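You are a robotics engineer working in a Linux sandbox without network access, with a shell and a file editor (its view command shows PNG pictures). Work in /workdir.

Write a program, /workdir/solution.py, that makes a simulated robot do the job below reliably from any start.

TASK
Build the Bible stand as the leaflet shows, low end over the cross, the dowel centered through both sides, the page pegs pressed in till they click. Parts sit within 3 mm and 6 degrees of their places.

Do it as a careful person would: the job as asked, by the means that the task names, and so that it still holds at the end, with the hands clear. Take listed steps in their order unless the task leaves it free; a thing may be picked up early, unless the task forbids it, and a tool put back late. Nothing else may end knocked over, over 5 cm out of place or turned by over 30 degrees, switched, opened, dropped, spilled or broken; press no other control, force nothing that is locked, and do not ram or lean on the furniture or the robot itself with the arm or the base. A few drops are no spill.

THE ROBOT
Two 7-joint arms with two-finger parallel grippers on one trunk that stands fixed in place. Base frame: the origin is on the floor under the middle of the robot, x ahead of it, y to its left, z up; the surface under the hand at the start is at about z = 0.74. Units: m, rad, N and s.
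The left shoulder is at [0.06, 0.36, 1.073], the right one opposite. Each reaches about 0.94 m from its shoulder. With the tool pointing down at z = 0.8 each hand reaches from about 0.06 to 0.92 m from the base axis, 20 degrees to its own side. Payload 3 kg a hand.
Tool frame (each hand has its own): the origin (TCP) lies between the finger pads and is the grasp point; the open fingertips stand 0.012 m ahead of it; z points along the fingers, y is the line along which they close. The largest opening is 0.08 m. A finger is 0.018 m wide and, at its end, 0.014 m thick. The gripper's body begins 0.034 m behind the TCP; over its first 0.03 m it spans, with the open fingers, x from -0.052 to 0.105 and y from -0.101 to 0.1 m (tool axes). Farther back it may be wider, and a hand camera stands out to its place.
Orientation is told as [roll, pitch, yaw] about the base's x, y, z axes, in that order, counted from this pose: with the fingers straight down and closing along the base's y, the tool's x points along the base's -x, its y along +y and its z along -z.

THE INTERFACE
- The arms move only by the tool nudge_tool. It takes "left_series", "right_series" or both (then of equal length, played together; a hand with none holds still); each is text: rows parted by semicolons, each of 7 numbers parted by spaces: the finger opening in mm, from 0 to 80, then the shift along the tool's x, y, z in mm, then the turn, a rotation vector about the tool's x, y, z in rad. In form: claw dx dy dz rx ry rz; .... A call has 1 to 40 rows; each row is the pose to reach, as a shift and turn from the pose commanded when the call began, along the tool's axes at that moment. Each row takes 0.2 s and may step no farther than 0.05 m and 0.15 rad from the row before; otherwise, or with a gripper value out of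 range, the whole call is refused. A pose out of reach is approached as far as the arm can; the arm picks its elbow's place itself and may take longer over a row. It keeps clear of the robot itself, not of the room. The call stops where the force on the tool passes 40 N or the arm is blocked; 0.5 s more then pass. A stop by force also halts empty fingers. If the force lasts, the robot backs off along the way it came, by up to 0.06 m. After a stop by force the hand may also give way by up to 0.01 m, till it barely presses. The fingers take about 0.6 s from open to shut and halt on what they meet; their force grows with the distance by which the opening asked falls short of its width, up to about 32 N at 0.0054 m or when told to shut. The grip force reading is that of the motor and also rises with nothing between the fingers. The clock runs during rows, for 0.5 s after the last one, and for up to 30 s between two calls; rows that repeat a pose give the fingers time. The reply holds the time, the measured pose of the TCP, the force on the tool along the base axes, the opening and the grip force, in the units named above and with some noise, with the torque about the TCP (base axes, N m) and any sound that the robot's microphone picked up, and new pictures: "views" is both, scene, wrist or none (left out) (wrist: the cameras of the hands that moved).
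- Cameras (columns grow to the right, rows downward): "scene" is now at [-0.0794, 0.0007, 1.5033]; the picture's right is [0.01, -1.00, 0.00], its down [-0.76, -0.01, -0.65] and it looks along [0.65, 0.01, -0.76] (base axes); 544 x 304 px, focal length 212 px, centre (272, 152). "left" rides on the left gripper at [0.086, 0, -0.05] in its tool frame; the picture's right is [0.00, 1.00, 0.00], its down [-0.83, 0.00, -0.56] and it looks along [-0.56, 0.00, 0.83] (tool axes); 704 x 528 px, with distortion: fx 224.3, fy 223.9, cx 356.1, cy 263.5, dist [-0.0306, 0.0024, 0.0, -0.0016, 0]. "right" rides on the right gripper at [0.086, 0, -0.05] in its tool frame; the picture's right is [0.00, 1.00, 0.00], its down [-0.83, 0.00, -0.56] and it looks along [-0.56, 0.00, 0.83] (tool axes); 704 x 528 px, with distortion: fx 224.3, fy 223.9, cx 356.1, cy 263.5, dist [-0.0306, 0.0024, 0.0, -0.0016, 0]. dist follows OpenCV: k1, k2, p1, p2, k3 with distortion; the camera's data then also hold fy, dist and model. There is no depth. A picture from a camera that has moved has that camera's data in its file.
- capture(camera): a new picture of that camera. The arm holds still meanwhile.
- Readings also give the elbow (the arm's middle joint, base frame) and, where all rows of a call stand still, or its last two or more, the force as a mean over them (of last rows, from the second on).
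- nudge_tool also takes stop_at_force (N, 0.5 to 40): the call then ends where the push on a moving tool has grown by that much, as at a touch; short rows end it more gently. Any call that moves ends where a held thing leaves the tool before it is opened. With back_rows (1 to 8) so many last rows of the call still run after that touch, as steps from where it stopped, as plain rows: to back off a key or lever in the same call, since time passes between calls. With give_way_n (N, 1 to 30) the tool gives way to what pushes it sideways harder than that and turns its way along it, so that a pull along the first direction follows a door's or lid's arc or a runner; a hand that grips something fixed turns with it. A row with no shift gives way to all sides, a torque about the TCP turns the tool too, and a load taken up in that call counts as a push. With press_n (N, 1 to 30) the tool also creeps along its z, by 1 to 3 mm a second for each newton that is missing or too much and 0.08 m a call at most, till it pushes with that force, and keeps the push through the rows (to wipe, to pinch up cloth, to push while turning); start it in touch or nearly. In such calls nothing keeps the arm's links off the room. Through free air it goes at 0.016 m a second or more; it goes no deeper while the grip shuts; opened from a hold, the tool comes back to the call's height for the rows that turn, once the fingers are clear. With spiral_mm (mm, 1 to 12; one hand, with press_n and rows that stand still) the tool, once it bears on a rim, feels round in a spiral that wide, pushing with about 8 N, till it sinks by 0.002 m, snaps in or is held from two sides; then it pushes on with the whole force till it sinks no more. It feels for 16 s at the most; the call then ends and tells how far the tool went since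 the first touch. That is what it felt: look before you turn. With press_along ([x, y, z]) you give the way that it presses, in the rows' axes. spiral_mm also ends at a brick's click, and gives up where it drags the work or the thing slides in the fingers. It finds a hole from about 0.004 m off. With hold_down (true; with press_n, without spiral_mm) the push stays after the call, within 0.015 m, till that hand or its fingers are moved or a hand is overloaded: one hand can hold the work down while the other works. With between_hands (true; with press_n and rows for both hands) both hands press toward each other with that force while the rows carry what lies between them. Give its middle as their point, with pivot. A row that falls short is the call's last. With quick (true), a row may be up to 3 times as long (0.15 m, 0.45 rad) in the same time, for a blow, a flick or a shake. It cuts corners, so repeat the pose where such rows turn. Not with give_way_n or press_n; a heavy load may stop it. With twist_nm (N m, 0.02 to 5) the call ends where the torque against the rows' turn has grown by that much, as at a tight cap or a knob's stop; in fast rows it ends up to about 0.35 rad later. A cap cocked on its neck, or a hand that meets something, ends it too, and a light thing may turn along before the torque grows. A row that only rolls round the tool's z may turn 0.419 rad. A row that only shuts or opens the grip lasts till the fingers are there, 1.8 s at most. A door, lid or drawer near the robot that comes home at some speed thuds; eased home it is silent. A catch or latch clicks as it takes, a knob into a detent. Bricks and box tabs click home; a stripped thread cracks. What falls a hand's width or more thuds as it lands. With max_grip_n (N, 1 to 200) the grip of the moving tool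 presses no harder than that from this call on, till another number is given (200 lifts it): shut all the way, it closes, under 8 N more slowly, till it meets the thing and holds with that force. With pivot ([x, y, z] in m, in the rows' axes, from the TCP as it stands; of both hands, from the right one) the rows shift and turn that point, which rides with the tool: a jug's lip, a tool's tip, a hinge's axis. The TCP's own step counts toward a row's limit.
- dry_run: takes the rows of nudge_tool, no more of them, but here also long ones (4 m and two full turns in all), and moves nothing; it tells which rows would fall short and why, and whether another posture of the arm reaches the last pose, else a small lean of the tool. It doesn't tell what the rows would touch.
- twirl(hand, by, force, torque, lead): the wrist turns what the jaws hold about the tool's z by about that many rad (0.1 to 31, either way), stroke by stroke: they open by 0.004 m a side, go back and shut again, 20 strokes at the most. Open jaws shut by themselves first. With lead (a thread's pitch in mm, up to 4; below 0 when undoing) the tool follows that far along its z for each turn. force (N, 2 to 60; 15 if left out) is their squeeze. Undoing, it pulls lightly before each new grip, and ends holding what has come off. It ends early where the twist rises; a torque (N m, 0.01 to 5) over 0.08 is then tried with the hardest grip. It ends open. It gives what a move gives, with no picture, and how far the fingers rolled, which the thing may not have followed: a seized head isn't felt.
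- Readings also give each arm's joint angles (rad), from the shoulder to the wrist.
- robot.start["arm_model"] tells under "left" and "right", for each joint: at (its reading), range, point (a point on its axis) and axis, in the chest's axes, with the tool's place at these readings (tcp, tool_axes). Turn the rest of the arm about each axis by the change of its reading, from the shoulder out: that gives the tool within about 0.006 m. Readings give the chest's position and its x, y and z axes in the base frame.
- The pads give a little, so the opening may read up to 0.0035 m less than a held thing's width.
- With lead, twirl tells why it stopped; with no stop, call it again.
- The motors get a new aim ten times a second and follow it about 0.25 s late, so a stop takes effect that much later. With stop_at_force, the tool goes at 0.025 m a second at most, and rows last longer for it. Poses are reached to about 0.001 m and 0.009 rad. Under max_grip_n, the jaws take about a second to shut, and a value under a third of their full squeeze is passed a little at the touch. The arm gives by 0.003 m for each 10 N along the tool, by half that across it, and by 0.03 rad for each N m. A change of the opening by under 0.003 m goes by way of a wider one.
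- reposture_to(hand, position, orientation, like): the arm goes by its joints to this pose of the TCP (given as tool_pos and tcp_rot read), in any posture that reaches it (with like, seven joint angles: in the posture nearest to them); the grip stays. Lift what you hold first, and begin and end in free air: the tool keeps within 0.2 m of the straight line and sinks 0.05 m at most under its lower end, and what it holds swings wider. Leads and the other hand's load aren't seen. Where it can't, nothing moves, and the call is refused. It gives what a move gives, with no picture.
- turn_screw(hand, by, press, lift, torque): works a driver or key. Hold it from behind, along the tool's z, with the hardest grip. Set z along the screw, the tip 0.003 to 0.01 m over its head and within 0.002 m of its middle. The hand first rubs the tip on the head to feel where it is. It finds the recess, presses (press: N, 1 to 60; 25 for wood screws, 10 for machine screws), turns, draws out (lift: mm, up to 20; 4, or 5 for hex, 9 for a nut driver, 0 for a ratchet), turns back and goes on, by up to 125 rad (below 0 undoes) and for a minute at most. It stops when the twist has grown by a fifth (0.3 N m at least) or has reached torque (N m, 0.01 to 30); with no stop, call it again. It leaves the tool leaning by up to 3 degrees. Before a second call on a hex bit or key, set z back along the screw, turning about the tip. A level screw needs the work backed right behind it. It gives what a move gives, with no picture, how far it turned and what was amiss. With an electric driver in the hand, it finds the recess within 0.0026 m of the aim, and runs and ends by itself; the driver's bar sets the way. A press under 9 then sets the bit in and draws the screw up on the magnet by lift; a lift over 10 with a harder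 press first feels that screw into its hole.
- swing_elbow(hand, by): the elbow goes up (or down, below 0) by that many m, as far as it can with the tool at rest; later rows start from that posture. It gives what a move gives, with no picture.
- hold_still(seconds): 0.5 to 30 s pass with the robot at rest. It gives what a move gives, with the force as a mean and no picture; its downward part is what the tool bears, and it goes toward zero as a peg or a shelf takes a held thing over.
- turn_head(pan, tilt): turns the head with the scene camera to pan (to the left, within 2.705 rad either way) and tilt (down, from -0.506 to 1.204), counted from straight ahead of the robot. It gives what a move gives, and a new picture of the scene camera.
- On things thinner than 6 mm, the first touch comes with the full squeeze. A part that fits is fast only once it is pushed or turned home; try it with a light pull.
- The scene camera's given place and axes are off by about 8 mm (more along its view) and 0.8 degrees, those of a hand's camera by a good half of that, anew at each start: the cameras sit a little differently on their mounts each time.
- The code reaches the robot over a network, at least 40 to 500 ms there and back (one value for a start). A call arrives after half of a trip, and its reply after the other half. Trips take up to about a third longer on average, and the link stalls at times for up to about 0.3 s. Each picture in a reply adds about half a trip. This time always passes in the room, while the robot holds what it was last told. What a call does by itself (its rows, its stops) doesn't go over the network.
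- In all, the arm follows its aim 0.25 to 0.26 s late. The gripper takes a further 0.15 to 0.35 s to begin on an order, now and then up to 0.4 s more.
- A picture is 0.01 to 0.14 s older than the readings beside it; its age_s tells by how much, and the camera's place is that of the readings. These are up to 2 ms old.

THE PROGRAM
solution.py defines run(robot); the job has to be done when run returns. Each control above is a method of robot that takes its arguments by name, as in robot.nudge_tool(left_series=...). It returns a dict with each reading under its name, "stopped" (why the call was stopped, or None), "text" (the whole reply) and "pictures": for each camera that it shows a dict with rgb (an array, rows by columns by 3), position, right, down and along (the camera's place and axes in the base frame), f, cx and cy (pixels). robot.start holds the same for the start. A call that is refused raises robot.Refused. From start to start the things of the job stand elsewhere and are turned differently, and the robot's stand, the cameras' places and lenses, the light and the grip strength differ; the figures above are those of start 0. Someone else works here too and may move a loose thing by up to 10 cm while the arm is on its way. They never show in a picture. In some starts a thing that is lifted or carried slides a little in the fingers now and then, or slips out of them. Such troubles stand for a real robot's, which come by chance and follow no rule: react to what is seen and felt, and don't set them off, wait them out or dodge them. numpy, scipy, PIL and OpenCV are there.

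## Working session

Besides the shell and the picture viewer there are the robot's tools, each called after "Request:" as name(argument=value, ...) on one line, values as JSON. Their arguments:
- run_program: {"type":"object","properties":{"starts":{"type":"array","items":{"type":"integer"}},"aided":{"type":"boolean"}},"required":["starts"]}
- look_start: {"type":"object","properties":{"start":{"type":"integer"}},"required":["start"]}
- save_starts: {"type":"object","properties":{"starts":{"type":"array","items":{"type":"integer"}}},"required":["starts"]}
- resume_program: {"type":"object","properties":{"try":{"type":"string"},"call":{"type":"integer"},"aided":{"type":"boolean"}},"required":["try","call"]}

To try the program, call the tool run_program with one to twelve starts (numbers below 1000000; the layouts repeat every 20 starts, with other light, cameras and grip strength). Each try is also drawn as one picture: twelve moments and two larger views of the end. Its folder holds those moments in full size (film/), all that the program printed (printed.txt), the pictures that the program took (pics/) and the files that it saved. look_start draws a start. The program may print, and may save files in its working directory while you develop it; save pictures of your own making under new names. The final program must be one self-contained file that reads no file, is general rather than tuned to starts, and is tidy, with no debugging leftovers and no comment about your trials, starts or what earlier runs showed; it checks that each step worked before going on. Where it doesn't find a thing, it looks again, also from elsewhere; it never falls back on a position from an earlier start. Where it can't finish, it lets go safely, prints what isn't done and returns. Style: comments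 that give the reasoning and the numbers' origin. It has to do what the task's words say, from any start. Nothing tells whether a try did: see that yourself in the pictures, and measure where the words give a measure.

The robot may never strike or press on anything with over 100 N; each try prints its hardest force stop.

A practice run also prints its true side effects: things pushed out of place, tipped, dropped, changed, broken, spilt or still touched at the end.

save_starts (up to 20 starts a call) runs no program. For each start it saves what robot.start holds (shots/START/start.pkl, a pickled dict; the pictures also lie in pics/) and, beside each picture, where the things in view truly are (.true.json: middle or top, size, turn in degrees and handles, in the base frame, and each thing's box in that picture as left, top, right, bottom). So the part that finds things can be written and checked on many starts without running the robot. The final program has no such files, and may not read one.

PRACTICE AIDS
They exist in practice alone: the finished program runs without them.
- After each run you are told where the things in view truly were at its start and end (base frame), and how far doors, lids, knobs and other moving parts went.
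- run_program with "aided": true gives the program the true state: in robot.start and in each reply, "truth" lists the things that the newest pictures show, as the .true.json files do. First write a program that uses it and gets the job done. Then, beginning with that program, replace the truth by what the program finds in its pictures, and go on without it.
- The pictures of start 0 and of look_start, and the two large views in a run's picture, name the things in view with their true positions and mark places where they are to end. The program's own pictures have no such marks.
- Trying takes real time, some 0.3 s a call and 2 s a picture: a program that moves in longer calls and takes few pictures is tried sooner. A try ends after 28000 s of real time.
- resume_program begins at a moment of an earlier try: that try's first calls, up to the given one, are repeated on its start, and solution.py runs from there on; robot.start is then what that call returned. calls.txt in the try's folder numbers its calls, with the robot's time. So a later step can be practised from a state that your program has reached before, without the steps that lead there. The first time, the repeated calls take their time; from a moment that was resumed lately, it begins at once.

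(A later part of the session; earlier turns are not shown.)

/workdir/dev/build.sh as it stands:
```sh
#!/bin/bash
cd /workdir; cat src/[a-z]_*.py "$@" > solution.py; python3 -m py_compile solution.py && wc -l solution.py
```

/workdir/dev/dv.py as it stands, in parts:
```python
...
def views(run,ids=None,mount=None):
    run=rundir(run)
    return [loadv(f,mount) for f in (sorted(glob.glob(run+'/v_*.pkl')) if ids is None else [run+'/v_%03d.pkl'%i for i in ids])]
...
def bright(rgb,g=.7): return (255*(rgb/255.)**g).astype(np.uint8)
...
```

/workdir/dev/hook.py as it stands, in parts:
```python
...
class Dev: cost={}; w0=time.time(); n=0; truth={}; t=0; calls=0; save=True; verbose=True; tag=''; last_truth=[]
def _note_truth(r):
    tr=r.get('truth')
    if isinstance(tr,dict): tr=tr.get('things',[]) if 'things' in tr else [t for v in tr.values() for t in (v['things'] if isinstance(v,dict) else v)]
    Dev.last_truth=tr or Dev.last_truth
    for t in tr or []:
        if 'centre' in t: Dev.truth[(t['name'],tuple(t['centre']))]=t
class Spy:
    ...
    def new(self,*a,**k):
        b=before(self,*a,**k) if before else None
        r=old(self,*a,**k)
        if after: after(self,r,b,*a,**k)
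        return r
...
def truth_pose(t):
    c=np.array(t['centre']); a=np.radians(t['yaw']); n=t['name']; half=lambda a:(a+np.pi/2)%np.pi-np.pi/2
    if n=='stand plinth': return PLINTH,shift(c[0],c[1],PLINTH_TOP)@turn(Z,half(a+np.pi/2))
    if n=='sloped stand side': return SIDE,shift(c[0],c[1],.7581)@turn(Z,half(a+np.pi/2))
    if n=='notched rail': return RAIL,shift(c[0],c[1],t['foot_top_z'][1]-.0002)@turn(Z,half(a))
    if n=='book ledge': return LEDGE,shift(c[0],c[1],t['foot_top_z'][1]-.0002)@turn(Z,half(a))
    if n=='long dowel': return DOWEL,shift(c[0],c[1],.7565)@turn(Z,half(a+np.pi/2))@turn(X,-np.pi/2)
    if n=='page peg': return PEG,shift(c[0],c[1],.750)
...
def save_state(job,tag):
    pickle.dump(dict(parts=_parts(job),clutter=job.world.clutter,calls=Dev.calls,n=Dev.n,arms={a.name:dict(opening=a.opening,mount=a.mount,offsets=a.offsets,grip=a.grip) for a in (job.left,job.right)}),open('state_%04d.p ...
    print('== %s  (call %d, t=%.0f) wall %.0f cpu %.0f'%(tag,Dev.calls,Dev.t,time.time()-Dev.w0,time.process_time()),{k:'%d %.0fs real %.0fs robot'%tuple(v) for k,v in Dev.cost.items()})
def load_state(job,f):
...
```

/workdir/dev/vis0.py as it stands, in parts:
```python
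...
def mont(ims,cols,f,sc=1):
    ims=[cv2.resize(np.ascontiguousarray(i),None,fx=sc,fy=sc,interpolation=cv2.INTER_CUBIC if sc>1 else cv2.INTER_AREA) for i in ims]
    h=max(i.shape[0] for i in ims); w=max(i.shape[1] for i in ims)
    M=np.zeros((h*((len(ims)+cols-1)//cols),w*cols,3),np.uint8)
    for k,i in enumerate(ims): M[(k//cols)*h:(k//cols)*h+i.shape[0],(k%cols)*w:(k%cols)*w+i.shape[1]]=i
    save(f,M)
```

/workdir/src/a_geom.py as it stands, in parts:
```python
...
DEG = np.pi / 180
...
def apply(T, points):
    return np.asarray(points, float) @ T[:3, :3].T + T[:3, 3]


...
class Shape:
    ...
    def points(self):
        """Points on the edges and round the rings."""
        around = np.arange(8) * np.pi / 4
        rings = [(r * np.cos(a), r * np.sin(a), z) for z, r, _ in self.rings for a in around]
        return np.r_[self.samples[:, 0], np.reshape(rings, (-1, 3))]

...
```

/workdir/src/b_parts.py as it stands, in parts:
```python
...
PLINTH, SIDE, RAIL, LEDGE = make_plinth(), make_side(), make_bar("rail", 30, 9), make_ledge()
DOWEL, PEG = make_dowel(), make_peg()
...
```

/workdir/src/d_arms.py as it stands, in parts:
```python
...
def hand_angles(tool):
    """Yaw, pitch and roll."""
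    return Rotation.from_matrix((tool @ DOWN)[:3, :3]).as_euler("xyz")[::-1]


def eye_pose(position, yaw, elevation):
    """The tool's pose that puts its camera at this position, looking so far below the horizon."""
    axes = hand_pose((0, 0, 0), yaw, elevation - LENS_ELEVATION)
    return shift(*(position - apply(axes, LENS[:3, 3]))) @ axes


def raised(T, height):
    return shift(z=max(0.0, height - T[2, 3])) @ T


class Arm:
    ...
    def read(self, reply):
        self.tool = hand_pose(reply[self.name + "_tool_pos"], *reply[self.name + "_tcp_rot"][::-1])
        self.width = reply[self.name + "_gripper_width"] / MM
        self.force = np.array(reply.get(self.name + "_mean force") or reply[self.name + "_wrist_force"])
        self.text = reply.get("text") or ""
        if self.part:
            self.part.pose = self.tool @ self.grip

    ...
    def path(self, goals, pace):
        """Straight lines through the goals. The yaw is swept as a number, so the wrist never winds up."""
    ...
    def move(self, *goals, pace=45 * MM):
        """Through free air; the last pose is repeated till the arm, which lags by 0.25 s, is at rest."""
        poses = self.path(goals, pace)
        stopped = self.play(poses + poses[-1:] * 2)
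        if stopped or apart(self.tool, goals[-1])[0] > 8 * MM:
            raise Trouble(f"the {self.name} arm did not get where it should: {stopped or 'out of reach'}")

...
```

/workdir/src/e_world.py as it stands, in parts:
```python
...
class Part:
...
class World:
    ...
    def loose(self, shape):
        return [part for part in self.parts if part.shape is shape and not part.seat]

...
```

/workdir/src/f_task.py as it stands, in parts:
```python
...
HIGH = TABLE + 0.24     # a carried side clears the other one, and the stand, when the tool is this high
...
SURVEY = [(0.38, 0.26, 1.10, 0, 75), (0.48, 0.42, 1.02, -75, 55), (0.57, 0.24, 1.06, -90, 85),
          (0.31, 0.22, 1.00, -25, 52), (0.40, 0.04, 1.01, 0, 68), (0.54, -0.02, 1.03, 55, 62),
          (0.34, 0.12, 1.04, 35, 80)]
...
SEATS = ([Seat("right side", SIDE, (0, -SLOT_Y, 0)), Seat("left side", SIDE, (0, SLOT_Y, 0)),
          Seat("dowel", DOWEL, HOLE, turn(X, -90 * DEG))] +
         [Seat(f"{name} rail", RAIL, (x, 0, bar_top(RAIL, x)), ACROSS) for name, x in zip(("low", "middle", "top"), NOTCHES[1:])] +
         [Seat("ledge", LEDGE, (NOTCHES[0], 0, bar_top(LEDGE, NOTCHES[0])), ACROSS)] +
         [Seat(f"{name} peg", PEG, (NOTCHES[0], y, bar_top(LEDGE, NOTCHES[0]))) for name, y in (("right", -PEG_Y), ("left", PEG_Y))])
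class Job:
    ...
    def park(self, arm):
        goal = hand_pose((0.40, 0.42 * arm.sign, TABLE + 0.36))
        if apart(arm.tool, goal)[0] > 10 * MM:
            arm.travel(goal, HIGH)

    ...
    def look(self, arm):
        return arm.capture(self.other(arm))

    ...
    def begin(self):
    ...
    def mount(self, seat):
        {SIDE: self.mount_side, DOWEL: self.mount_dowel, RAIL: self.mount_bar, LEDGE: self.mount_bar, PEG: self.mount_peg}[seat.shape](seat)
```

Request:
run_program(starts=[0,2,8], aided=true)

```text
start 0: the program ran to its end; ended at 104 s after 54 calls; force stops 0; side effects: none; picture: runs/011_start0/film.png
truly, at the start (base frame, m): stand plinth middle [0.636, -0.007, 0.751], turned -89.0 degrees; sloped stand side middle [0.553, -0.158, 0.815], turned -76.0 degrees; sloped stand side middle [0.562, -0.195, 0.815], turned -76.0 degrees; notched rail middle [0.602, 0.19, 0.76], turned -1.0 degrees; notched rail middle [0.603, 0.224, 0.76], turned -1.0 degrees; notched rail middle [0.603, 0.258, 0.76], turned -1.0 degrees; book ledge middle [0.604, 0.292, 0.772], turned -1.0 degrees; long dowel middle [0.497, 0.074, 0.757], turned -89.0 degrees; page peg middle [0.437, 0.0, 0.757], turned -53.0 degrees; page peg middle [0.442, 0.129, 0.757], turned 55.0 degrees; side holder middle [0.558, -0.177, 0.748], turned 14.0 degrees; orange highlighter barrel middle [0.565, -0.383, 0.783], turned -78.0 degrees; green highlighter barrel middle [0.507, -0.383, 0.783], turned -99.0 degrees; rail holder middle [0.603, 0.241, 0.746], turned -1.0 degrees; purple highlighter barrel middle [0.623, -0.383, 0.783], turned -84.0 degrees; blue highlighter barrel middle [0.681, -0.383, 0.783], turned -87.0 degrees
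truly, at the end (base frame, m): stand plinth middle [0.636, -0.007, 0.751], turned -89.0 degrees; sloped stand side middle [0.612, 0.006, 0.766], turned 112.0 degrees; sloped stand side middle [0.562, -0.195, 0.815], turned -76.0 degrees; notched rail middle [0.602, 0.19, 0.76], turned -1.0 degrees; notched rail middle [0.603, 0.224, 0.76], turned -1.0 degrees; notched rail middle [0.603, 0.258, 0.76], turned -1.0 degrees; book ledge middle [0.604, 0.292, 0.772], turned -1.0 degrees; long dowel middle [0.497, 0.074, 0.757], turned -89.0 degrees; page peg middle [0.437, 0.0, 0.757], turned -53.0 degrees; page peg middle [0.442, 0.129, 0.757], turned 55.0 degrees; dowel rest middle [0.498, 0.017, 0.748], turned -89.0 degrees; side holder middle [0.558, -0.177, 0.748], turned 14.0 degrees; bible stand leaflet middle [0.84, 0.063, 0.873], turned -88.0 degrees; rail holder middle [0.603, 0.241, 0.746], turned -1.0 degrees; purple highlighter barrel middle [0.623, -0.383, 0.783], turned -84.0 degrees; orange highlighter barrel middle [0.565, -0.383, 0.783], turned -78.0 degrees
553.26 -158.12  758.1 ] [-0.   -0.08 13.62]
    settle #41 calls=5 miss [ 0.33  0.71 -0.76] [-0.08  1.5   4.93]
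    slide #42 asked [ 19.74   4.15 -33.49] went [ 20.1   3.4 -33.1] stop False F [-0.1  -0.12 -0.08] w 15.3
    settle #46 calls=4 miss [ 0.06  0.55 -0.51] [-0.07 -0.5   4.93]
    fingers #47 0 w 9.1 F [0.18 0.   0.02]
      #50 t=99.0 heard: thud | stopped in row 9 (right hand): the held thing left the tool; the commanded pose is now the measured one
TROUBLE the side slipped out of the fingers
[{'name': 'sloped stand side', 'centre': [0.612, 0.006, 0.766], 'size': [0.009, 0.15, 0.14], 'yaw': 112.0, 'tilt': 90, 'foot_top_z': [0.762, 0.771]}, {'name': 'sloped stand side', 'centre': [0.562, -0.195, 0.815], 'size': [0.009, 0.15, 0.14], 'yaw': -76.0, 'tilt': 0, 'foot_top_z': [0.745, 0.884]}, {'name': 'side holder', 'centre': [0.558, -0.177, 0.748], 'size': [0.11, 0.07, 0.017], 'yaw': 14.0, 'tilt': 0, 'foot_top_z': [0.74, 0.757]}]
== right side  (call 52, t=101) wall 199 cpu 16 {'nudge_tool': '35 135s real 101s robot', 'capture': '17 48s real 0s robot'}
  choose 0.0s right [619.42   9.   824.1 ] ypr [ 22. -31.  -0.] open 18 room 36.4
  locate #54 side+0 v[18] FAILED ['0.18', '0.22']
TROUBLE the side is not where it was
Traceback (most recent call last):
  File "solution.py", line 1166, in run
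    try: job.mount(seat); break
         ~~~~~~~~~^^^^^^
  File "solution.py", line 1070, in mount
    {SIDE: self.mount_side, DOWEL: self.mount_dowel, RAIL: self.mount_bar, LEDGE: self.mount_bar, PEG: self.mount_peg}[seat.shape](seat)
    ~~~~~~~~~~~~~~~~~~~~~~~~~~~~~~~~~~~~~~~~~~~~~~~~~~~~~~~~~~~~~~~~~~~~~~~~~~~~~~~~~~~~~~~~~~~~~~~~~~~~~~~~~~~~~~~~~~~~~~~~~~~~~~^^^^^^
  File "solution.py", line 935, in mount_side
    arm = self.take(side, [(0, self.right, grasp, 18), (1, self.right, grasp, 15)], 0.04)
  File "solution.py", line 872, in take
    self.world.see_resting(part, views)
    ~~~~~~~~~~~~~~~~~~~~~~^^^^^^^^^^^^^
  File "solution.py", line 722, in see_resting
    self.locate([part], views, frame, spread(1.5, 1.5, 0.2, 0.1, 0.1, 0.7), spread(6, 6, 0.2, 0.1, 0.1, 3))
    ~~~~~~~~~~~^^^^^^^^^^^^^^^^^^^^^^^^^^^^^^^^^^^^^^^^^^^^^^^^^^^^^^^^^^^^^^^^^^^^^^^^^^^^^^^^^^^^^^^^^^^^
  File "solution.py", line 1120, in _locate
    try: fit=_loc(self,group,views,*a,**k)
             ~~~~^^^^^^^^^^^^^^^^^^^^^^^^^
  File "solution.py", line 708, in locate
    raise Trouble(f"the {group[0].shape.name} is not where it was")
<run_path>.Trouble: the side is not where it was

start 2: the program ran to its end; ended at 51 s after 32 calls; force stops 0; side effects: none; picture: runs/011_start2/film.png
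truly, at the start (base frame, m): stand plinth middle [0.505, -0.033, 0.751], turned -89.0 degrees; sloped stand side middle [0.551, -0.23, 0.815], turned -117.0 degrees; sloped stand side middle [0.534, -0.264, 0.815], turned -117.0 degrees; notched rail middle [0.523, 0.147, 0.76], turned -1.0 degrees; notched rail middle [0.524, 0.181, 0.76], turned -1.0 degrees; notched rail middle [0.524, 0.215, 0.76], turned -1.0 degrees; book ledge middle [0.525, 0.249, 0.772], turned -1.0 degrees; long dowel middle [0.383, 0.098, 0.757], turned -90.0 degrees; page peg middle [0.355, -0.16, 0.757], turned 89.0 degrees; side holder middle [0.542, -0.247, 0.748], turned -27.0 degrees; purple highlighter barrel middle [0.523, -0.433, 0.783], turned -84.0 degrees; blue highlighter barrel middle [0.581, -0.433, 0.783], turned -87.0 degrees; orange highlighter barrel middle [0.465, -0.433, 0.783], turned -78.0 degrees; green highlighter barrel middle [0.407, -0.433, 0.783], turned -99.0 degrees; light switch rocker middle [0.833, 0.05, 1.193], turned to 7.0 degrees (shut -7.0, open 7.0); rail holder middle [0.524, 0.198, 0.746], turned -1.0 degrees
truly, at the end (base frame, m): stand plinth middle [0.505, -0.033, 0.751], turned -89.0 degrees; sloped stand side middle [0.551, -0.23, 0.815], turned -117.0 degrees; sloped stand side middle [0.534, -0.264, 0.815], turned -117.0 degrees; notched rail middle [0.523, 0.147, 0.76], turned -1.0 degrees; notched rail middle [0.524, 0.181, 0.76], turned -1.0 degrees; notched rail middle [0.524, 0.215, 0.76], turned -1.0 degrees; book ledge middle [0.525, 0.249, 0.772], turned -1.0 degrees; long dowel middle [0.383, 0.098, 0.757], turned -90.0 degrees; page peg middle [0.355, -0.16, 0.757], turned 89.0 degrees; page peg middle [0.331, 0.037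, 0.757], turned 85.0 degrees; green highlighter barrel middle [0.407, -0.433, 0.783], turned -99.0 degrees; orange highlighter barrel middle [0.465, -0.433, 0.783], turned -78.0 degrees; blue ink cartridge middle [0.412, -0.545, 0.782], turned -90.0 degrees; purple highlighter barrel middle [0.523, -0.433, 0.783], turned -84.0 degrees; purple ink cartridge middle [0.412, -0.587, 0.782], turned -90.0 degrees; blue highlighter barrel middle [0.581, -0.433, 0.783], turned -87.0 degrees
truly, parts that move: light switch rocker turns from -7 (shut) to 7 (open) degrees: 7 at the start, 7 to 7 on the way, 7 at the end
calibrate [ 0.87 -1.36  3.58  6.17 12.41  5.13] 1.3s
calibrate [ 4.31  5.74  5.38  8.01 -0.92  1.46] 1.6s
Traceback (most recent call last):
  File "solution.py", line 1161, in run
    else: job.begin()
          ~~~~~~~~~^^
  File "solution.py", line 807, in begin
    self.world.find_all(both)
    ~~~~~~~~~~~~~~~~~~~^^^^^^
  File "solution.py", line 1141, in truth_find_all
    self.parts=[Part(*truth_pose(t)) for t in Dev.truth.values() if truth_pose(t)]
                                                                    ~~~~~~~~~~^^^
  File "solution.py", line 1133, in truth_pose
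    c=np.array(t['centre']); a=np.radians(t['yaw']); n=t['name']; half=lambda a:(a+np.pi/2)%np.pi-np.pi/2
                                          ~^^^^^^^
KeyError: 'yaw'

start 8: the program ran to its end; ended at 57 s after 32 calls; force stops 0; side effects: none; picture: runs/011_start8/film.png
truly, at the start (base frame, m): stand plinth middle [0.565, -0.057, 0.751], turned -99.0 degrees; sloped stand side middle [0.542, -0.221, 0.815], turned -107.0 degrees; sloped stand side middle [0.531, -0.257, 0.815], turned -107.0 degrees; notched rail middle [0.542, 0.086, 0.76], turned 0.0 degrees; notched rail middle [0.513, 0.228, 0.755], turned 176.0 degrees; notched rail middle [0.542, 0.154, 0.76], turned 0.0 degrees; book ledge middle [0.542, 0.188, 0.772], turned 0.0 degrees; long dowel middle [0.404, -0.018, 0.757], turned -91.0 degrees; page peg middle [0.396, -0.262, 0.757], turned 90.0 degrees; page peg middle [0.642, -0.336, 0.757], turned 149.0 degrees; rail holder middle [0.542, 0.137, 0.746], turned 0.0 degrees; side holder middle [0.536, -0.239, 0.748], turned -17.0 degrees; orange highlighter barrel middle [0.515, -0.483, 0.783], turned -78.0 degrees; purple highlighter barrel middle [0.573, -0.483, 0.783], turned -84.0 degrees; green highlighter barrel middle [0.457, -0.483, 0.783], turned -99.0 degrees; blue highlighter barrel middle [0.631, -0.483, 0.783], turned -87.0 degrees
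truly, at the end (base frame, m): stand plinth middle [0.565, -0.057, 0.751], turned -99.0 degrees; sloped stand side middle [0.542, -0.221, 0.815], turned -107.0 degrees; sloped stand side middle [0.531, -0.257, 0.815], turned -107.0 degrees; notched rail middle [0.542, 0.086, 0.76], turned 0.0 degrees; notched rail middle [0.513, 0.228, 0.755], turned 176.0 degrees; notched rail middle [0.542, 0.154, 0.76], turned 0.0 degrees; book ledge middle [0.542, 0.188, 0.772], turned 0.0 degrees; long dowel middle [0.404, -0.018, 0.757], turned -91.0 degrees; page peg middle [0.396, -0.262, 0.757], turned 90.0 degrees; page peg middle [0.642, -0.336, 0.757], turned 149.0 degrees; green highlighter barrel middle [0.457, -0.483, 0.783], turned -99.0 degrees; orange highlighter barrel middle [0.515, -0.483, 0.783], turned -78.0 degrees; blue ink cartridge middle [0.462, -0.595, 0.782], turned -90.0 degrees; purple highlighter barrel middle [0.573, -0.483, 0.783], turned -84.0 degrees; purple ink cartridge middle [0.462, -0.637, 0.782], turned -90.0 degrees; blue highlighter barrel middle [0.631, -0.483, 0.783], turned -87.0 degrees
truly, parts that move: light switch rocker turns from -7 (shut) to 7 (open) degrees: 7 at the start, 7 to 7 on the way, 7 at the end
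calibrate [-3.1  -1.22  0.34  2.2  -0.22  5.87] 2.0s
calibrate [ 2.22  1.34 -2.5  -0.86 -5.72 -3.43] 1.8s
Traceback (most recent call last):
  File "solution.py", line 1161, in run
    else: job.begin()
          ~~~~~~~~~^^
  File "solution.py", line 807, in begin
    self.world.find_all(both)
    ~~~~~~~~~~~~~~~~~~~^^^^^^
  File "solution.py", line 1141, in truth_find_all
    self.parts=[Part(*truth_pose(t)) for t in Dev.truth.values() if truth_pose(t)]
                                                                    ~~~~~~~~~~^^^
  File "solution.py", line 1133, in truth_pose
    c=np.array(t['centre']); a=np.radians(t['yaw']); n=t['name']; half=lambda a:(a+np.pi/2)%np.pi-np.pi/2
                                          ~^^^^^^^
KeyError: 'yaw'
```

```bash
cd /workdir; grep -H "^==\|TROUBLE" runs/01[1-3]*/printed.txt | cut -c1-200
```

```text
runs/011_start0/printed.txt:== right side  (call 32, t=56) wall 123 cpu 15 {'nudge_tool': '18 66s real 56s robot', 'capture': '14 41s real 0s robot'}
runs/011_start0/printed.txt:TROUBLE the side slipped out of the fingers
runs/011_start0/printed.txt:== right side  (call 52, t=101) wall 199 cpu 16 {'nudge_tool': '35 135s real 101s robot', 'capture': '17 48s real 0s robot'}
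runs/011_start0/printed.txt:TROUBLE the side is not where it was
```

```bash
cd /workdir && tail -n 8 runs/011_start0/calls.txt; ls runs/011_start0/film; python3 - <<'E'
import sys; sys.path.insert(0,'/workdir/dev')
from dv import *
V=views('/workdir/runs/011_start0',[17,18])
for v in V: print(v.d['tools']['right'][:3,3],np.degrees(hand_angles(v.d['tools']['right'])))
f=sorted(glob.glob('/workdir/runs/011_start0/film/*'))
ims=[cv2.resize(cv2.imread(x)[...,::-1],(704,528)) for x in f[-2:]]
mont(ims+[bright(v.rgb)[::-1,::-1] for v in V],2,'/workdir/dev/a.png')
E
```

```text
47 91.9 s nudge_tool
48 94.2 s nudge_tool
49 96.1 s nudge_tool
50 99.0 s nudge_tool
51 100.8 s nudge_tool
52 101.0 s capture
53 103.8 s nudge_tool
54 104.0 s capture
00_0s.png
01_5s.png
02_19s.png
03_25s.png
04_31s.png
05_44s.png
06_50s.png
07_74s.png
08_80s.png
09_86s.png
10_99s.png
11_104s.png
[ 0.65 -0.07  0.98] [  1.15 -30.88  -0.23]
[0.6  0.   0.92] [ 21.83 -31.     0.  ]
```

View /workdir/dev/a.png

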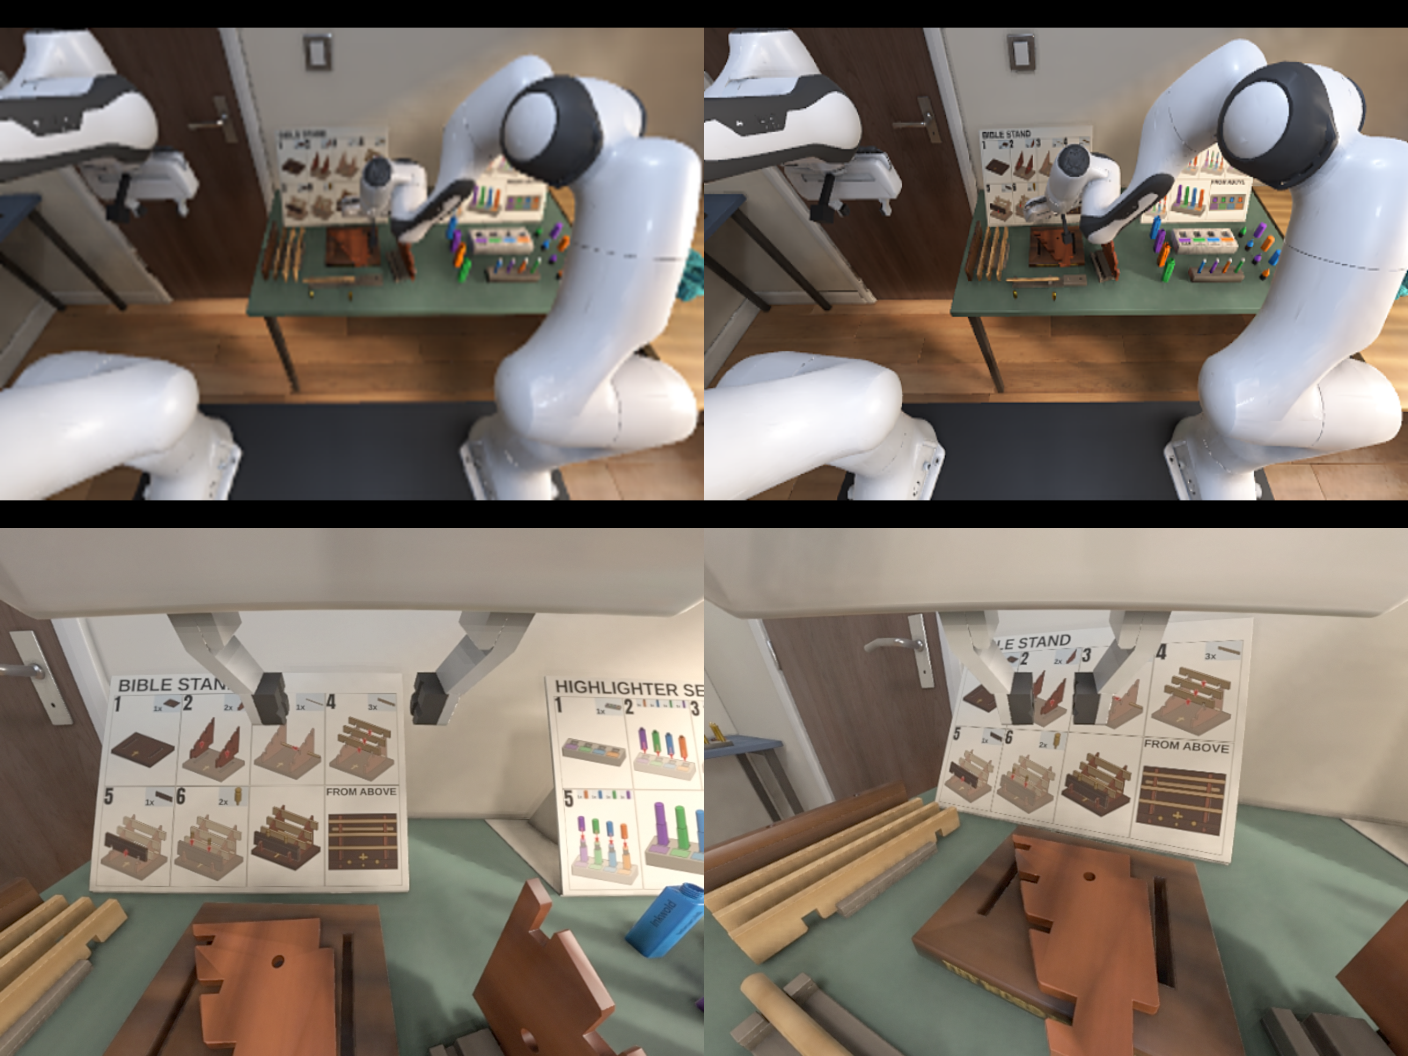

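```bash
cd /workdir && python3 - <<'E'
s=open('dev/hook.py').read()
s=s.replace("a=np.radians(t['yaw'])","a=np.radians(t.get('yaw',0))")
s=s.replace("        if 'centre' in t: Dev.truth","        if 'centre' in t and 'yaw' in t: Dev.truth")
open('dev/hook.py','w').write(s)
E
cat > dev/x1.py <<'E'
World.find_all=truth_find_all
RESUME=None
def run(robot):
    job=Dev.job=Job(Spy(robot))
    try:
        if RESUME: load_state(job,glob.glob('/workdir/runs/%03d_start%d/state_%04d.pkl'%RESUME)[0])
        else: job.begin()
        for seat in SEATS:
            if any(p.seat is seat for p in job.world.parts): continue
            for k in range(2):
                save_state(job,seat.name)
                if not job.world.loose(seat.shape): break
                try: job.mount(seat); break
                except Trouble as e:
                    print('TROUBLE',e)
                    if any(a.part for a in (job.left,job.right)): raise
                    for arm in (job.left,job.right):
                        arm.opening=max(arm.opening,20); arm.move(raised(arm.tool,HIGH))
                    Dev.truth={}
                    for arm in (job.left,job.right): job.park(arm)
                    for arm in (job.left,job.right):
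                        for x,y,z,yaw,e in (SURVEY[0],SURVEY[2],SURVEY[4]):
                            arm.move(eye_pose(np.array([x,y*arm.sign,z]),yaw*arm.sign*DEG,e*DEG)); job.look(arm)
                        job.park(arm)
                    keep=[p for p in job.world.parts if p.seat or p.shape is PLINTH]; new=[]
                    for t in Dev.truth.values():
                        if truth_pose(t):
                            sh,T=truth_pose(t); c=np.array(t['centre'])
                            if min(np.linalg.norm(apply(p.pose,(p.shape.points.min(0)+p.shape.points.max(0))/2)-c) for p in job.world.parts)>.003: print('CHANGED',t)
                            if sh is PLINTH: continue
                            if t['foot_top_z'][0]<.7465+.006*(sh is DOWEL) and (t['tilt']<4 or sh is DOWEL): new.append(Part(sh,T))
                    job.world.parts=keep+new
            if seat.shape is SIDE and not any(p.seat is seat for p in job.world.parts): break
        job.park(job.left); job.park(job.right); save_state(job,'end')
    except Exception: traceback.print_exc(file=sys.stdout,limit=-3)
E
dev/build.sh dev/hook.py dev/x1.py
```

```text
1189 solution.py
```

Request:
run_program(starts=[1,2,3,4,5,6,7,8,9,10,11,12], aided=true)

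```text
start 1: the program ran to its end; ended at 616 s after 335 calls; force stops 0; side effects: none; picture: runs/012_start1/film.png
truly, at the start (base frame, m): stand plinth middle [0.581, 0.0, 0.751], turned -89.0 degrees; sloped stand side middle [0.545, -0.14, 0.815], turned -87.0 degrees; sloped stand side middle [0.547, -0.178, 0.815], turned -87.0 degrees; notched rail middle [0.513, 0.195, 0.76], turned -3.0 degrees; notched rail middle [0.515, 0.229, 0.76], turned -3.0 degrees; notched rail middle [0.517, 0.263, 0.76], turned -3.0 degrees; book ledge middle [0.519, 0.297, 0.772], turned -3.0 degrees; long dowel middle [0.395, 0.07, 0.757], turned -86.0 degrees; page peg middle [0.524, -0.236, 0.757], turned 67.0 degrees; page peg middle [0.416, -0.236, 0.757], turned 43.0 degrees; rail holder middle [0.516, 0.246, 0.746], turned -3.0 degrees; purple highlighter barrel middle [0.573, -0.383, 0.783], turned -84.0 degrees; blue highlighter barrel middle [0.631, -0.383, 0.783], turned -87.0 degrees; orange highlighter barrel middle [0.515, -0.383, 0.783], turned -78.0 degrees; side holder middle [0.546, -0.159, 0.748], turned 3.0 degrees; green highlighter barrel middle [0.457, -0.383, 0.783], turned -99.0 degrees
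truly, at the end (base frame, m): stand plinth middle [0.581, 0.0, 0.751], turned -89.0 degrees; sloped stand side middle [0.581, -0.065, 0.818], turned -89.0 degrees; sloped stand side middle [0.579, 0.065, 0.818], turned -89.0 degrees; notched rail middle [0.562, 0.0, 0.815], turned -89.0 degrees; notched rail middle [0.6, 0.0, 0.838], turned -89.0 degrees; notched rail middle [0.638, 0.0, 0.861], turned -89.0 degrees; book ledge middle [0.522, -0.001, 0.803], turned -89.0 degrees; long dowel middle [0.616, 0.001, 0.795], turned -89.0 degrees; page peg middle [0.523, -0.042, 0.838], turned 65.0 degrees; page peg middle [0.586, -0.039, 0.768], turned 92.0 degrees; green highlighter barrel middle [0.457, -0.383, 0.783], turned -99.0 degrees; blue ink cartridge middle [0.462, -0.495, 0.782], turned -90.0 degrees; orange highlighter barrel middle [0.515, -0.383, 0.783], turned -78.0 degrees; purple ink cartridge middle [0.462, -0.537, 0.782], turned -90.0 degrees; orange ink cartridge middle [0.462, -0.579, 0.782], turned -90.0 degrees; purple highlighter barrel middle [0.573, -0.383, 0.783], turned -84.0 degrees
truly, parts that move: light switch rocker turns from -7 (shut) to 7 (open) degrees: 7 at the start, 7 to 7 on the way, 7 at the end
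e #299 calls=1 miss [-0.51 -0.08  0.34] [-3.1  -0.16 -2.  ]
    fingers #300 0 w 11.3 F [-0.19 -0.12 -0.08]
  choose 0.0s right [524.01 -40.96 849.24] ypr [ 0.93 -0.01  0.  ] open 22 room 8.7
  locate #306 plinth+7 v[82, 83] sup 0.57/0.57 n 2313 x [ 0.12 -0.07  0.  ] [ 0. -0. -0.] at [580.67  -0.17 761.2 ] [-0.    0.    0.92]
  locate #306 peg+0 v[82, 83] sup 0.68/0.67 n 66 x [-0.06 -0.28  0.05] [ 0.16 -0.   -0.  ] at [522.02 -40.91 864.91] [-0.04 -0.39  0.86]
    settle #309 calls=3 miss [-0.44 -0.03 -0.29] [-2.28 -1.87  0.93]
      #310 t=562.0 stopped in row 3 (right hand): touch
    slide #310 asked [ -0.    -0.   -15.61] went [ 0.3 -0.3  0.1] stop True F [2.1 1.1 0.6] w 11.5
  NOTE #310 pressed in seat frame [-0.21 -0.41 11.81] [-0.04  0.01 -0.05] F [2.1 1.1 0.6]
      #311 t=563.7 stopped in row 5 (right hand): touch
    slide #311 asked [ -0.    -0.   -17.21] went [-0.8 -0.6 -0.1] stop True F [2.6 1.5 1.7] w 11.5
  NOTE #311 pressed in seat frame [-1.02 -1.   11.71] [-0.04  0.01 -0.05] F [2.6 1.5 1.7]
      #312 t=566.0 stopped in row 9 (right hand): touch
    slide #312 asked [ -0.    -0.   -18.91] went [-0.1 -0.5 -0.1] stop True F [3.3 2.7 2. ] w 11.5
  NOTE #312 pressed in seat frame [-1.12 -1.48 11.61] [0.02 0.01 0.06] F [3.3 2.7 2. ]
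    slide #313 asked [ -0.    -0.   -21.21] went [  0.7   0.7 -14.2] stop False F [ 1.84  0.29 16.91] w 11.7
  NOTE #313 pressed in seat frame [-0.33 -0.75 -2.59] [ 0.13 -0.22  0.  ] F [ 1.84  0.29 16.91]
  locate #315 plinth+7 v[84, 85] sup 0.52/0.52 n 1876 x [-0.39 -0.6   0.  ] [ 0.   -0.    0.11] at [580.29  -0.77 761.2 ] [-0.    0.    1.03]
  locate #315 peg+0 v[84, 85] sup 0.45/0.51 n 41 x [ 5.41 -0.09 -3.28] [ 0.   -5.97 -0.  ] at [519.86 -42.01 829.72] [ 0.14 -6.19  0.83]
  NOTE #315 pressed in seat frame [-3.1  -0.25  0.72] [ 0.14 -6.19 -0.04] F [ 1.84  0.29 16.91]
    fingers #316 24 w 23.6 F [0.16 0.05 0.16]
TROUBLE the right arm did not get where it should: out of reach
CHANGED {'name': 'page peg', 'centre': [0.523, -0.042, 0.838], 'size': [0.012, 0.012, 0.035], 'yaw': 65.0, 'tilt': 2, 'foot_top_z': [0.82, 0.856]}
CHANGED {'name': 'page peg', 'centre': [0.586, -0.039, 0.768], 'size': [0.012, 0.012, 0.035], 'yaw': 92.0, 'tilt': 90, 'foot_top_z': [0.76, 0.777]}
== left peg  (call 335, t=616) wall 1009 cpu 45 {'nudge_tool': '244 777s real 616s robot', 'capture': '91 154s real 0s robot'}
== end  (call 335, t=616) wall 1009 cpu 45 {'nudge_tool': '244 777s real 616s robot', 'capture': '91 154s real 0s robot'}

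start 2: the program ran to its end; ended at 213 s after 126 calls; force stops 0; side effects: bs dowel is still touched; picture: runs/012_start2/film.png
truly, at the start (base frame, m): stand plinth middle [0.505, -0.033, 0.751], turned -89.0 degrees; sloped stand side middle [0.551, -0.23, 0.815], turned -117.0 degrees; sloped stand side middle [0.534, -0.264, 0.815], turned -117.0 degrees; notched rail middle [0.523, 0.147, 0.76], turned -1.0 degrees; notched rail middle [0.524, 0.181, 0.76], turned -1.0 degrees; notched rail middle [0.524, 0.215, 0.76], turned -1.0 degrees; book ledge middle [0.525, 0.249, 0.772], turned -1.0 degrees; long dowel middle [0.383, 0.098, 0.757], turned -90.0 degrees; page peg middle [0.355, -0.16, 0.757], turned 89.0 degrees; side holder middle [0.542, -0.247, 0.748], turned -27.0 degrees; purple highlighter barrel middle [0.523, -0.433, 0.783], turned -84.0 degrees; blue highlighter barrel middle [0.581, -0.433, 0.783], turned -87.0 degrees; orange highlighter barrel middle [0.465, -0.433, 0.783], turned -78.0 degrees; green highlighter barrel middle [0.407, -0.433, 0.783], turned -99.0 degrees; light switch rocker middle [0.833, 0.05, 1.193], turned to 7.0 degrees (shut -7.0, open 7.0); rail holder middle [0.524, 0.198, 0.746], turned -1.0 degrees
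truly, at the end (base frame, m): stand plinth middle [0.505, -0.03, 0.751], turned -88.0 degrees; sloped stand side middle [0.508, -0.095, 0.818], turned -88.0 degrees; sloped stand side middle [0.503, 0.035, 0.818], turned -88.0 degrees; notched rail middle [0.523, 0.147, 0.76], turned -1.0 degrees; notched rail middle [0.524, 0.181, 0.76], turned -1.0 degrees; notched rail middle [0.524, 0.215, 0.76], turned -1.0 degrees; book ledge middle [0.525, 0.249, 0.772], turned -1.0 degrees; long dowel middle [0.544, -0.092, 0.796], turned 92.0 degrees; page peg middle [0.355, -0.16, 0.757], turned 89.0 degrees; page peg middle [0.331, 0.037, 0.757], turned 85.0 degrees; side holder middle [0.542, -0.247, 0.748], turned -27.0 degrees; dowel rest middle [0.383, 0.04, 0.748], turned -90.0 degrees; bible stand leaflet middle [0.748, -0.039, 0.873], turned -89.0 degrees; purple highlighter barrel middle [0.523, -0.433, 0.783], turned -84.0 degrees; blue highlighter barrel middle [0.581, -0.433, 0.783], turned -87.0 degrees; orange highlighter barrel middle [0.465, -0.433, 0.783], turned -78.0 degrees
truly, parts that move: light switch rocker turns from -7 (shut) to 7 (open) degrees: 7 at the start, 7 to 7 on the way, 7 at the end
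 n 1043 x [ 0.11  1.06 -0.  ] [-0.    0.    0.22] at [504.69 -31.99 761.2 ] [-0.    0.    1.54]
  locate #113 dowel+0 v[35, 36] sup 0.71/0.71 n 156 x [-0.1  -0.3  -0.31] [ 0.02 -0.08  0.14] at [ 545.99 -190.14  794.65] [-90.05  -0.13   1.38]
  NOTE #113 look in seat frame [  -0.58    0.05 -159.63] [-0.05  0.39 -0.13] F [ 0.1  0.1 -0.5]
    settle #115 calls=2 miss [-0.53  0.54 -0.13] [ 2.23  1.58 -1.49]
      #116 t=198.2 stopped in row 5 (right hand): touch
    slide #116 asked [-0.26  8.44  0.  ] went [0.5 2.6 0. ] stop True F [-0.5  0.6 -0.3] w 8.3
  locate #118 plinth+2 v[37, 38] sup 0.55/0.54 n 1043 x [ 0.17  0.85 -0.  ] [-0.    0.    0.25] at [504.85 -31.14 761.2 ] [-0.    0.    1.79]
  locate #118 dowel+0 v[37, 38] sup 0.71/0.70 n 158 x [0.11 0.13 0.18] [-0.01 -0.06 -0.14] at [ 546.39 -188.97  794.51] [-90.08  -0.12   1.98]
  NOTE #118 look in seat frame [  -0.87    0.19 -159.56] [-0.08 -0.08 -0.12] F [-0.5  0.6 -0.3]
    settle #120 calls=2 miss [ 0.08 -0.49 -0.47] [ 2.08  1.05 -1.6 ]
      #121 t=202.6 stopped in row 5 (right hand): touch
    slide #121 asked [-0.32  9.49  0.  ] went [ 0.3  3.7 -0.2] stop True F [-0.2  0.2 -0.5] w 8.3
  locate #123 plinth+2 v[39, 40] sup 0.55/0.55 n 1028 x [ 0.19  0.88 -0.  ] [-0.    0.    0.27] at [505.01 -30.25 761.2 ] [-0.    0.    2.06]
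  locate #123 dowel+0 v[39, 40] sup 0.72/0.72 n 155 x [ 0.1  -0.15 -0.2 ] [ 0.01  0.11 -0.01] at [ 547.91 -187.78  794.19] [-90.18  -0.13   1.97]
  NOTE #123 look in seat frame [  -0.06    0.51 -159.53] [-0.18  0.08 -0.13] F [-0.2  0.2 -0.5]
    settle #124 calls=1 miss [-0.15 -0.34  0.4 ] [2.24 3.45 0.77]
    slide #125 asked [-0.33  9.32  0.  ] went [-0.9  8.6  0.4] stop False F [0.   0.05 0.27] w 8.3
    slide #126 asked [-2.21 88.17 -1.24] went [-1.8 88.7 -1.5] stop False F [-0.44 -0.05 -0.07] w 8.3
TROUBLE the dowel does not go into its hole
Traceback (most recent call last):
  File "solution.py", line 1070, in mount
    {SIDE: self.mount_side, DOWEL: self.mount_dowel, RAIL: self.mount_bar, LEDGE: self.mount_bar, PEG: self.mount_peg}[seat.shape](seat)
    ~~~~~~~~~~~~~~~~~~~~~~~~~~~~~~~~~~~~~~~~~~~~~~~~~~~~~~~~~~~~~~~~~~~~~~~~~~~~~~~~~~~~~~~~~~~~~~~~~~~~~~~~~~~~~~~~~~~~~~~~~~~~~~^^^^^^
  File "solution.py", line 1010, in mount_dowel
    thread(-SLOT_Y, -SLOT_Y, [front], True)
    ~~~~~~^^^^^^^^^^^^^^^^^^^^^^^^^^^^^^^^^
  File "solution.py", line 1001, in thread
    raise Trouble("the dowel does not go into its hole")
<run_path>.Trouble: the dowel does not go into its hole

start 3: the program ran to its end; ended at 625 s after 327 calls; force stops 0; side effects: bs peg0 is still touched; bs peg1 is still touched; picture: runs/012_start3/film.png
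truly, at the start (base frame, m): stand plinth middle [0.568, -0.067, 0.751], turned -86.0 degrees; sloped stand side middle [0.596, -0.233, 0.815], turned -104.0 degrees; sloped stand side middle [0.587, -0.27, 0.815], turned -104.0 degrees; notched rail middle [0.562, 0.082, 0.76], turned 2.0 degrees; notched rail middle [0.561, 0.116, 0.76], turned 2.0 degrees; notched rail middle [0.56, 0.15, 0.76], turned 2.0 degrees; book ledge middle [0.558, 0.184, 0.772], turned 2.0 degrees; long dowel middle [0.408, 0.002, 0.757], turned -97.0 degrees; page peg middle [0.478, -0.213, 0.757], turned -165.0 degrees; page peg middle [0.421, -0.295, 0.757], turned 121.0 degrees; purple highlighter barrel middle [0.573, -0.483, 0.783], turned -84.0 degrees; orange highlighter barrel middle [0.515, -0.483, 0.783], turned -78.0 degrees; blue highlighter barrel middle [0.631, -0.483, 0.783], turned -87.0 degrees; green highlighter barrel middle [0.457, -0.483, 0.783], turned -99.0 degrees; rail holder middle [0.56, 0.133, 0.746], turned 2.0 degrees; side holder middle [0.591, -0.252, 0.748], turned -14.0 degrees
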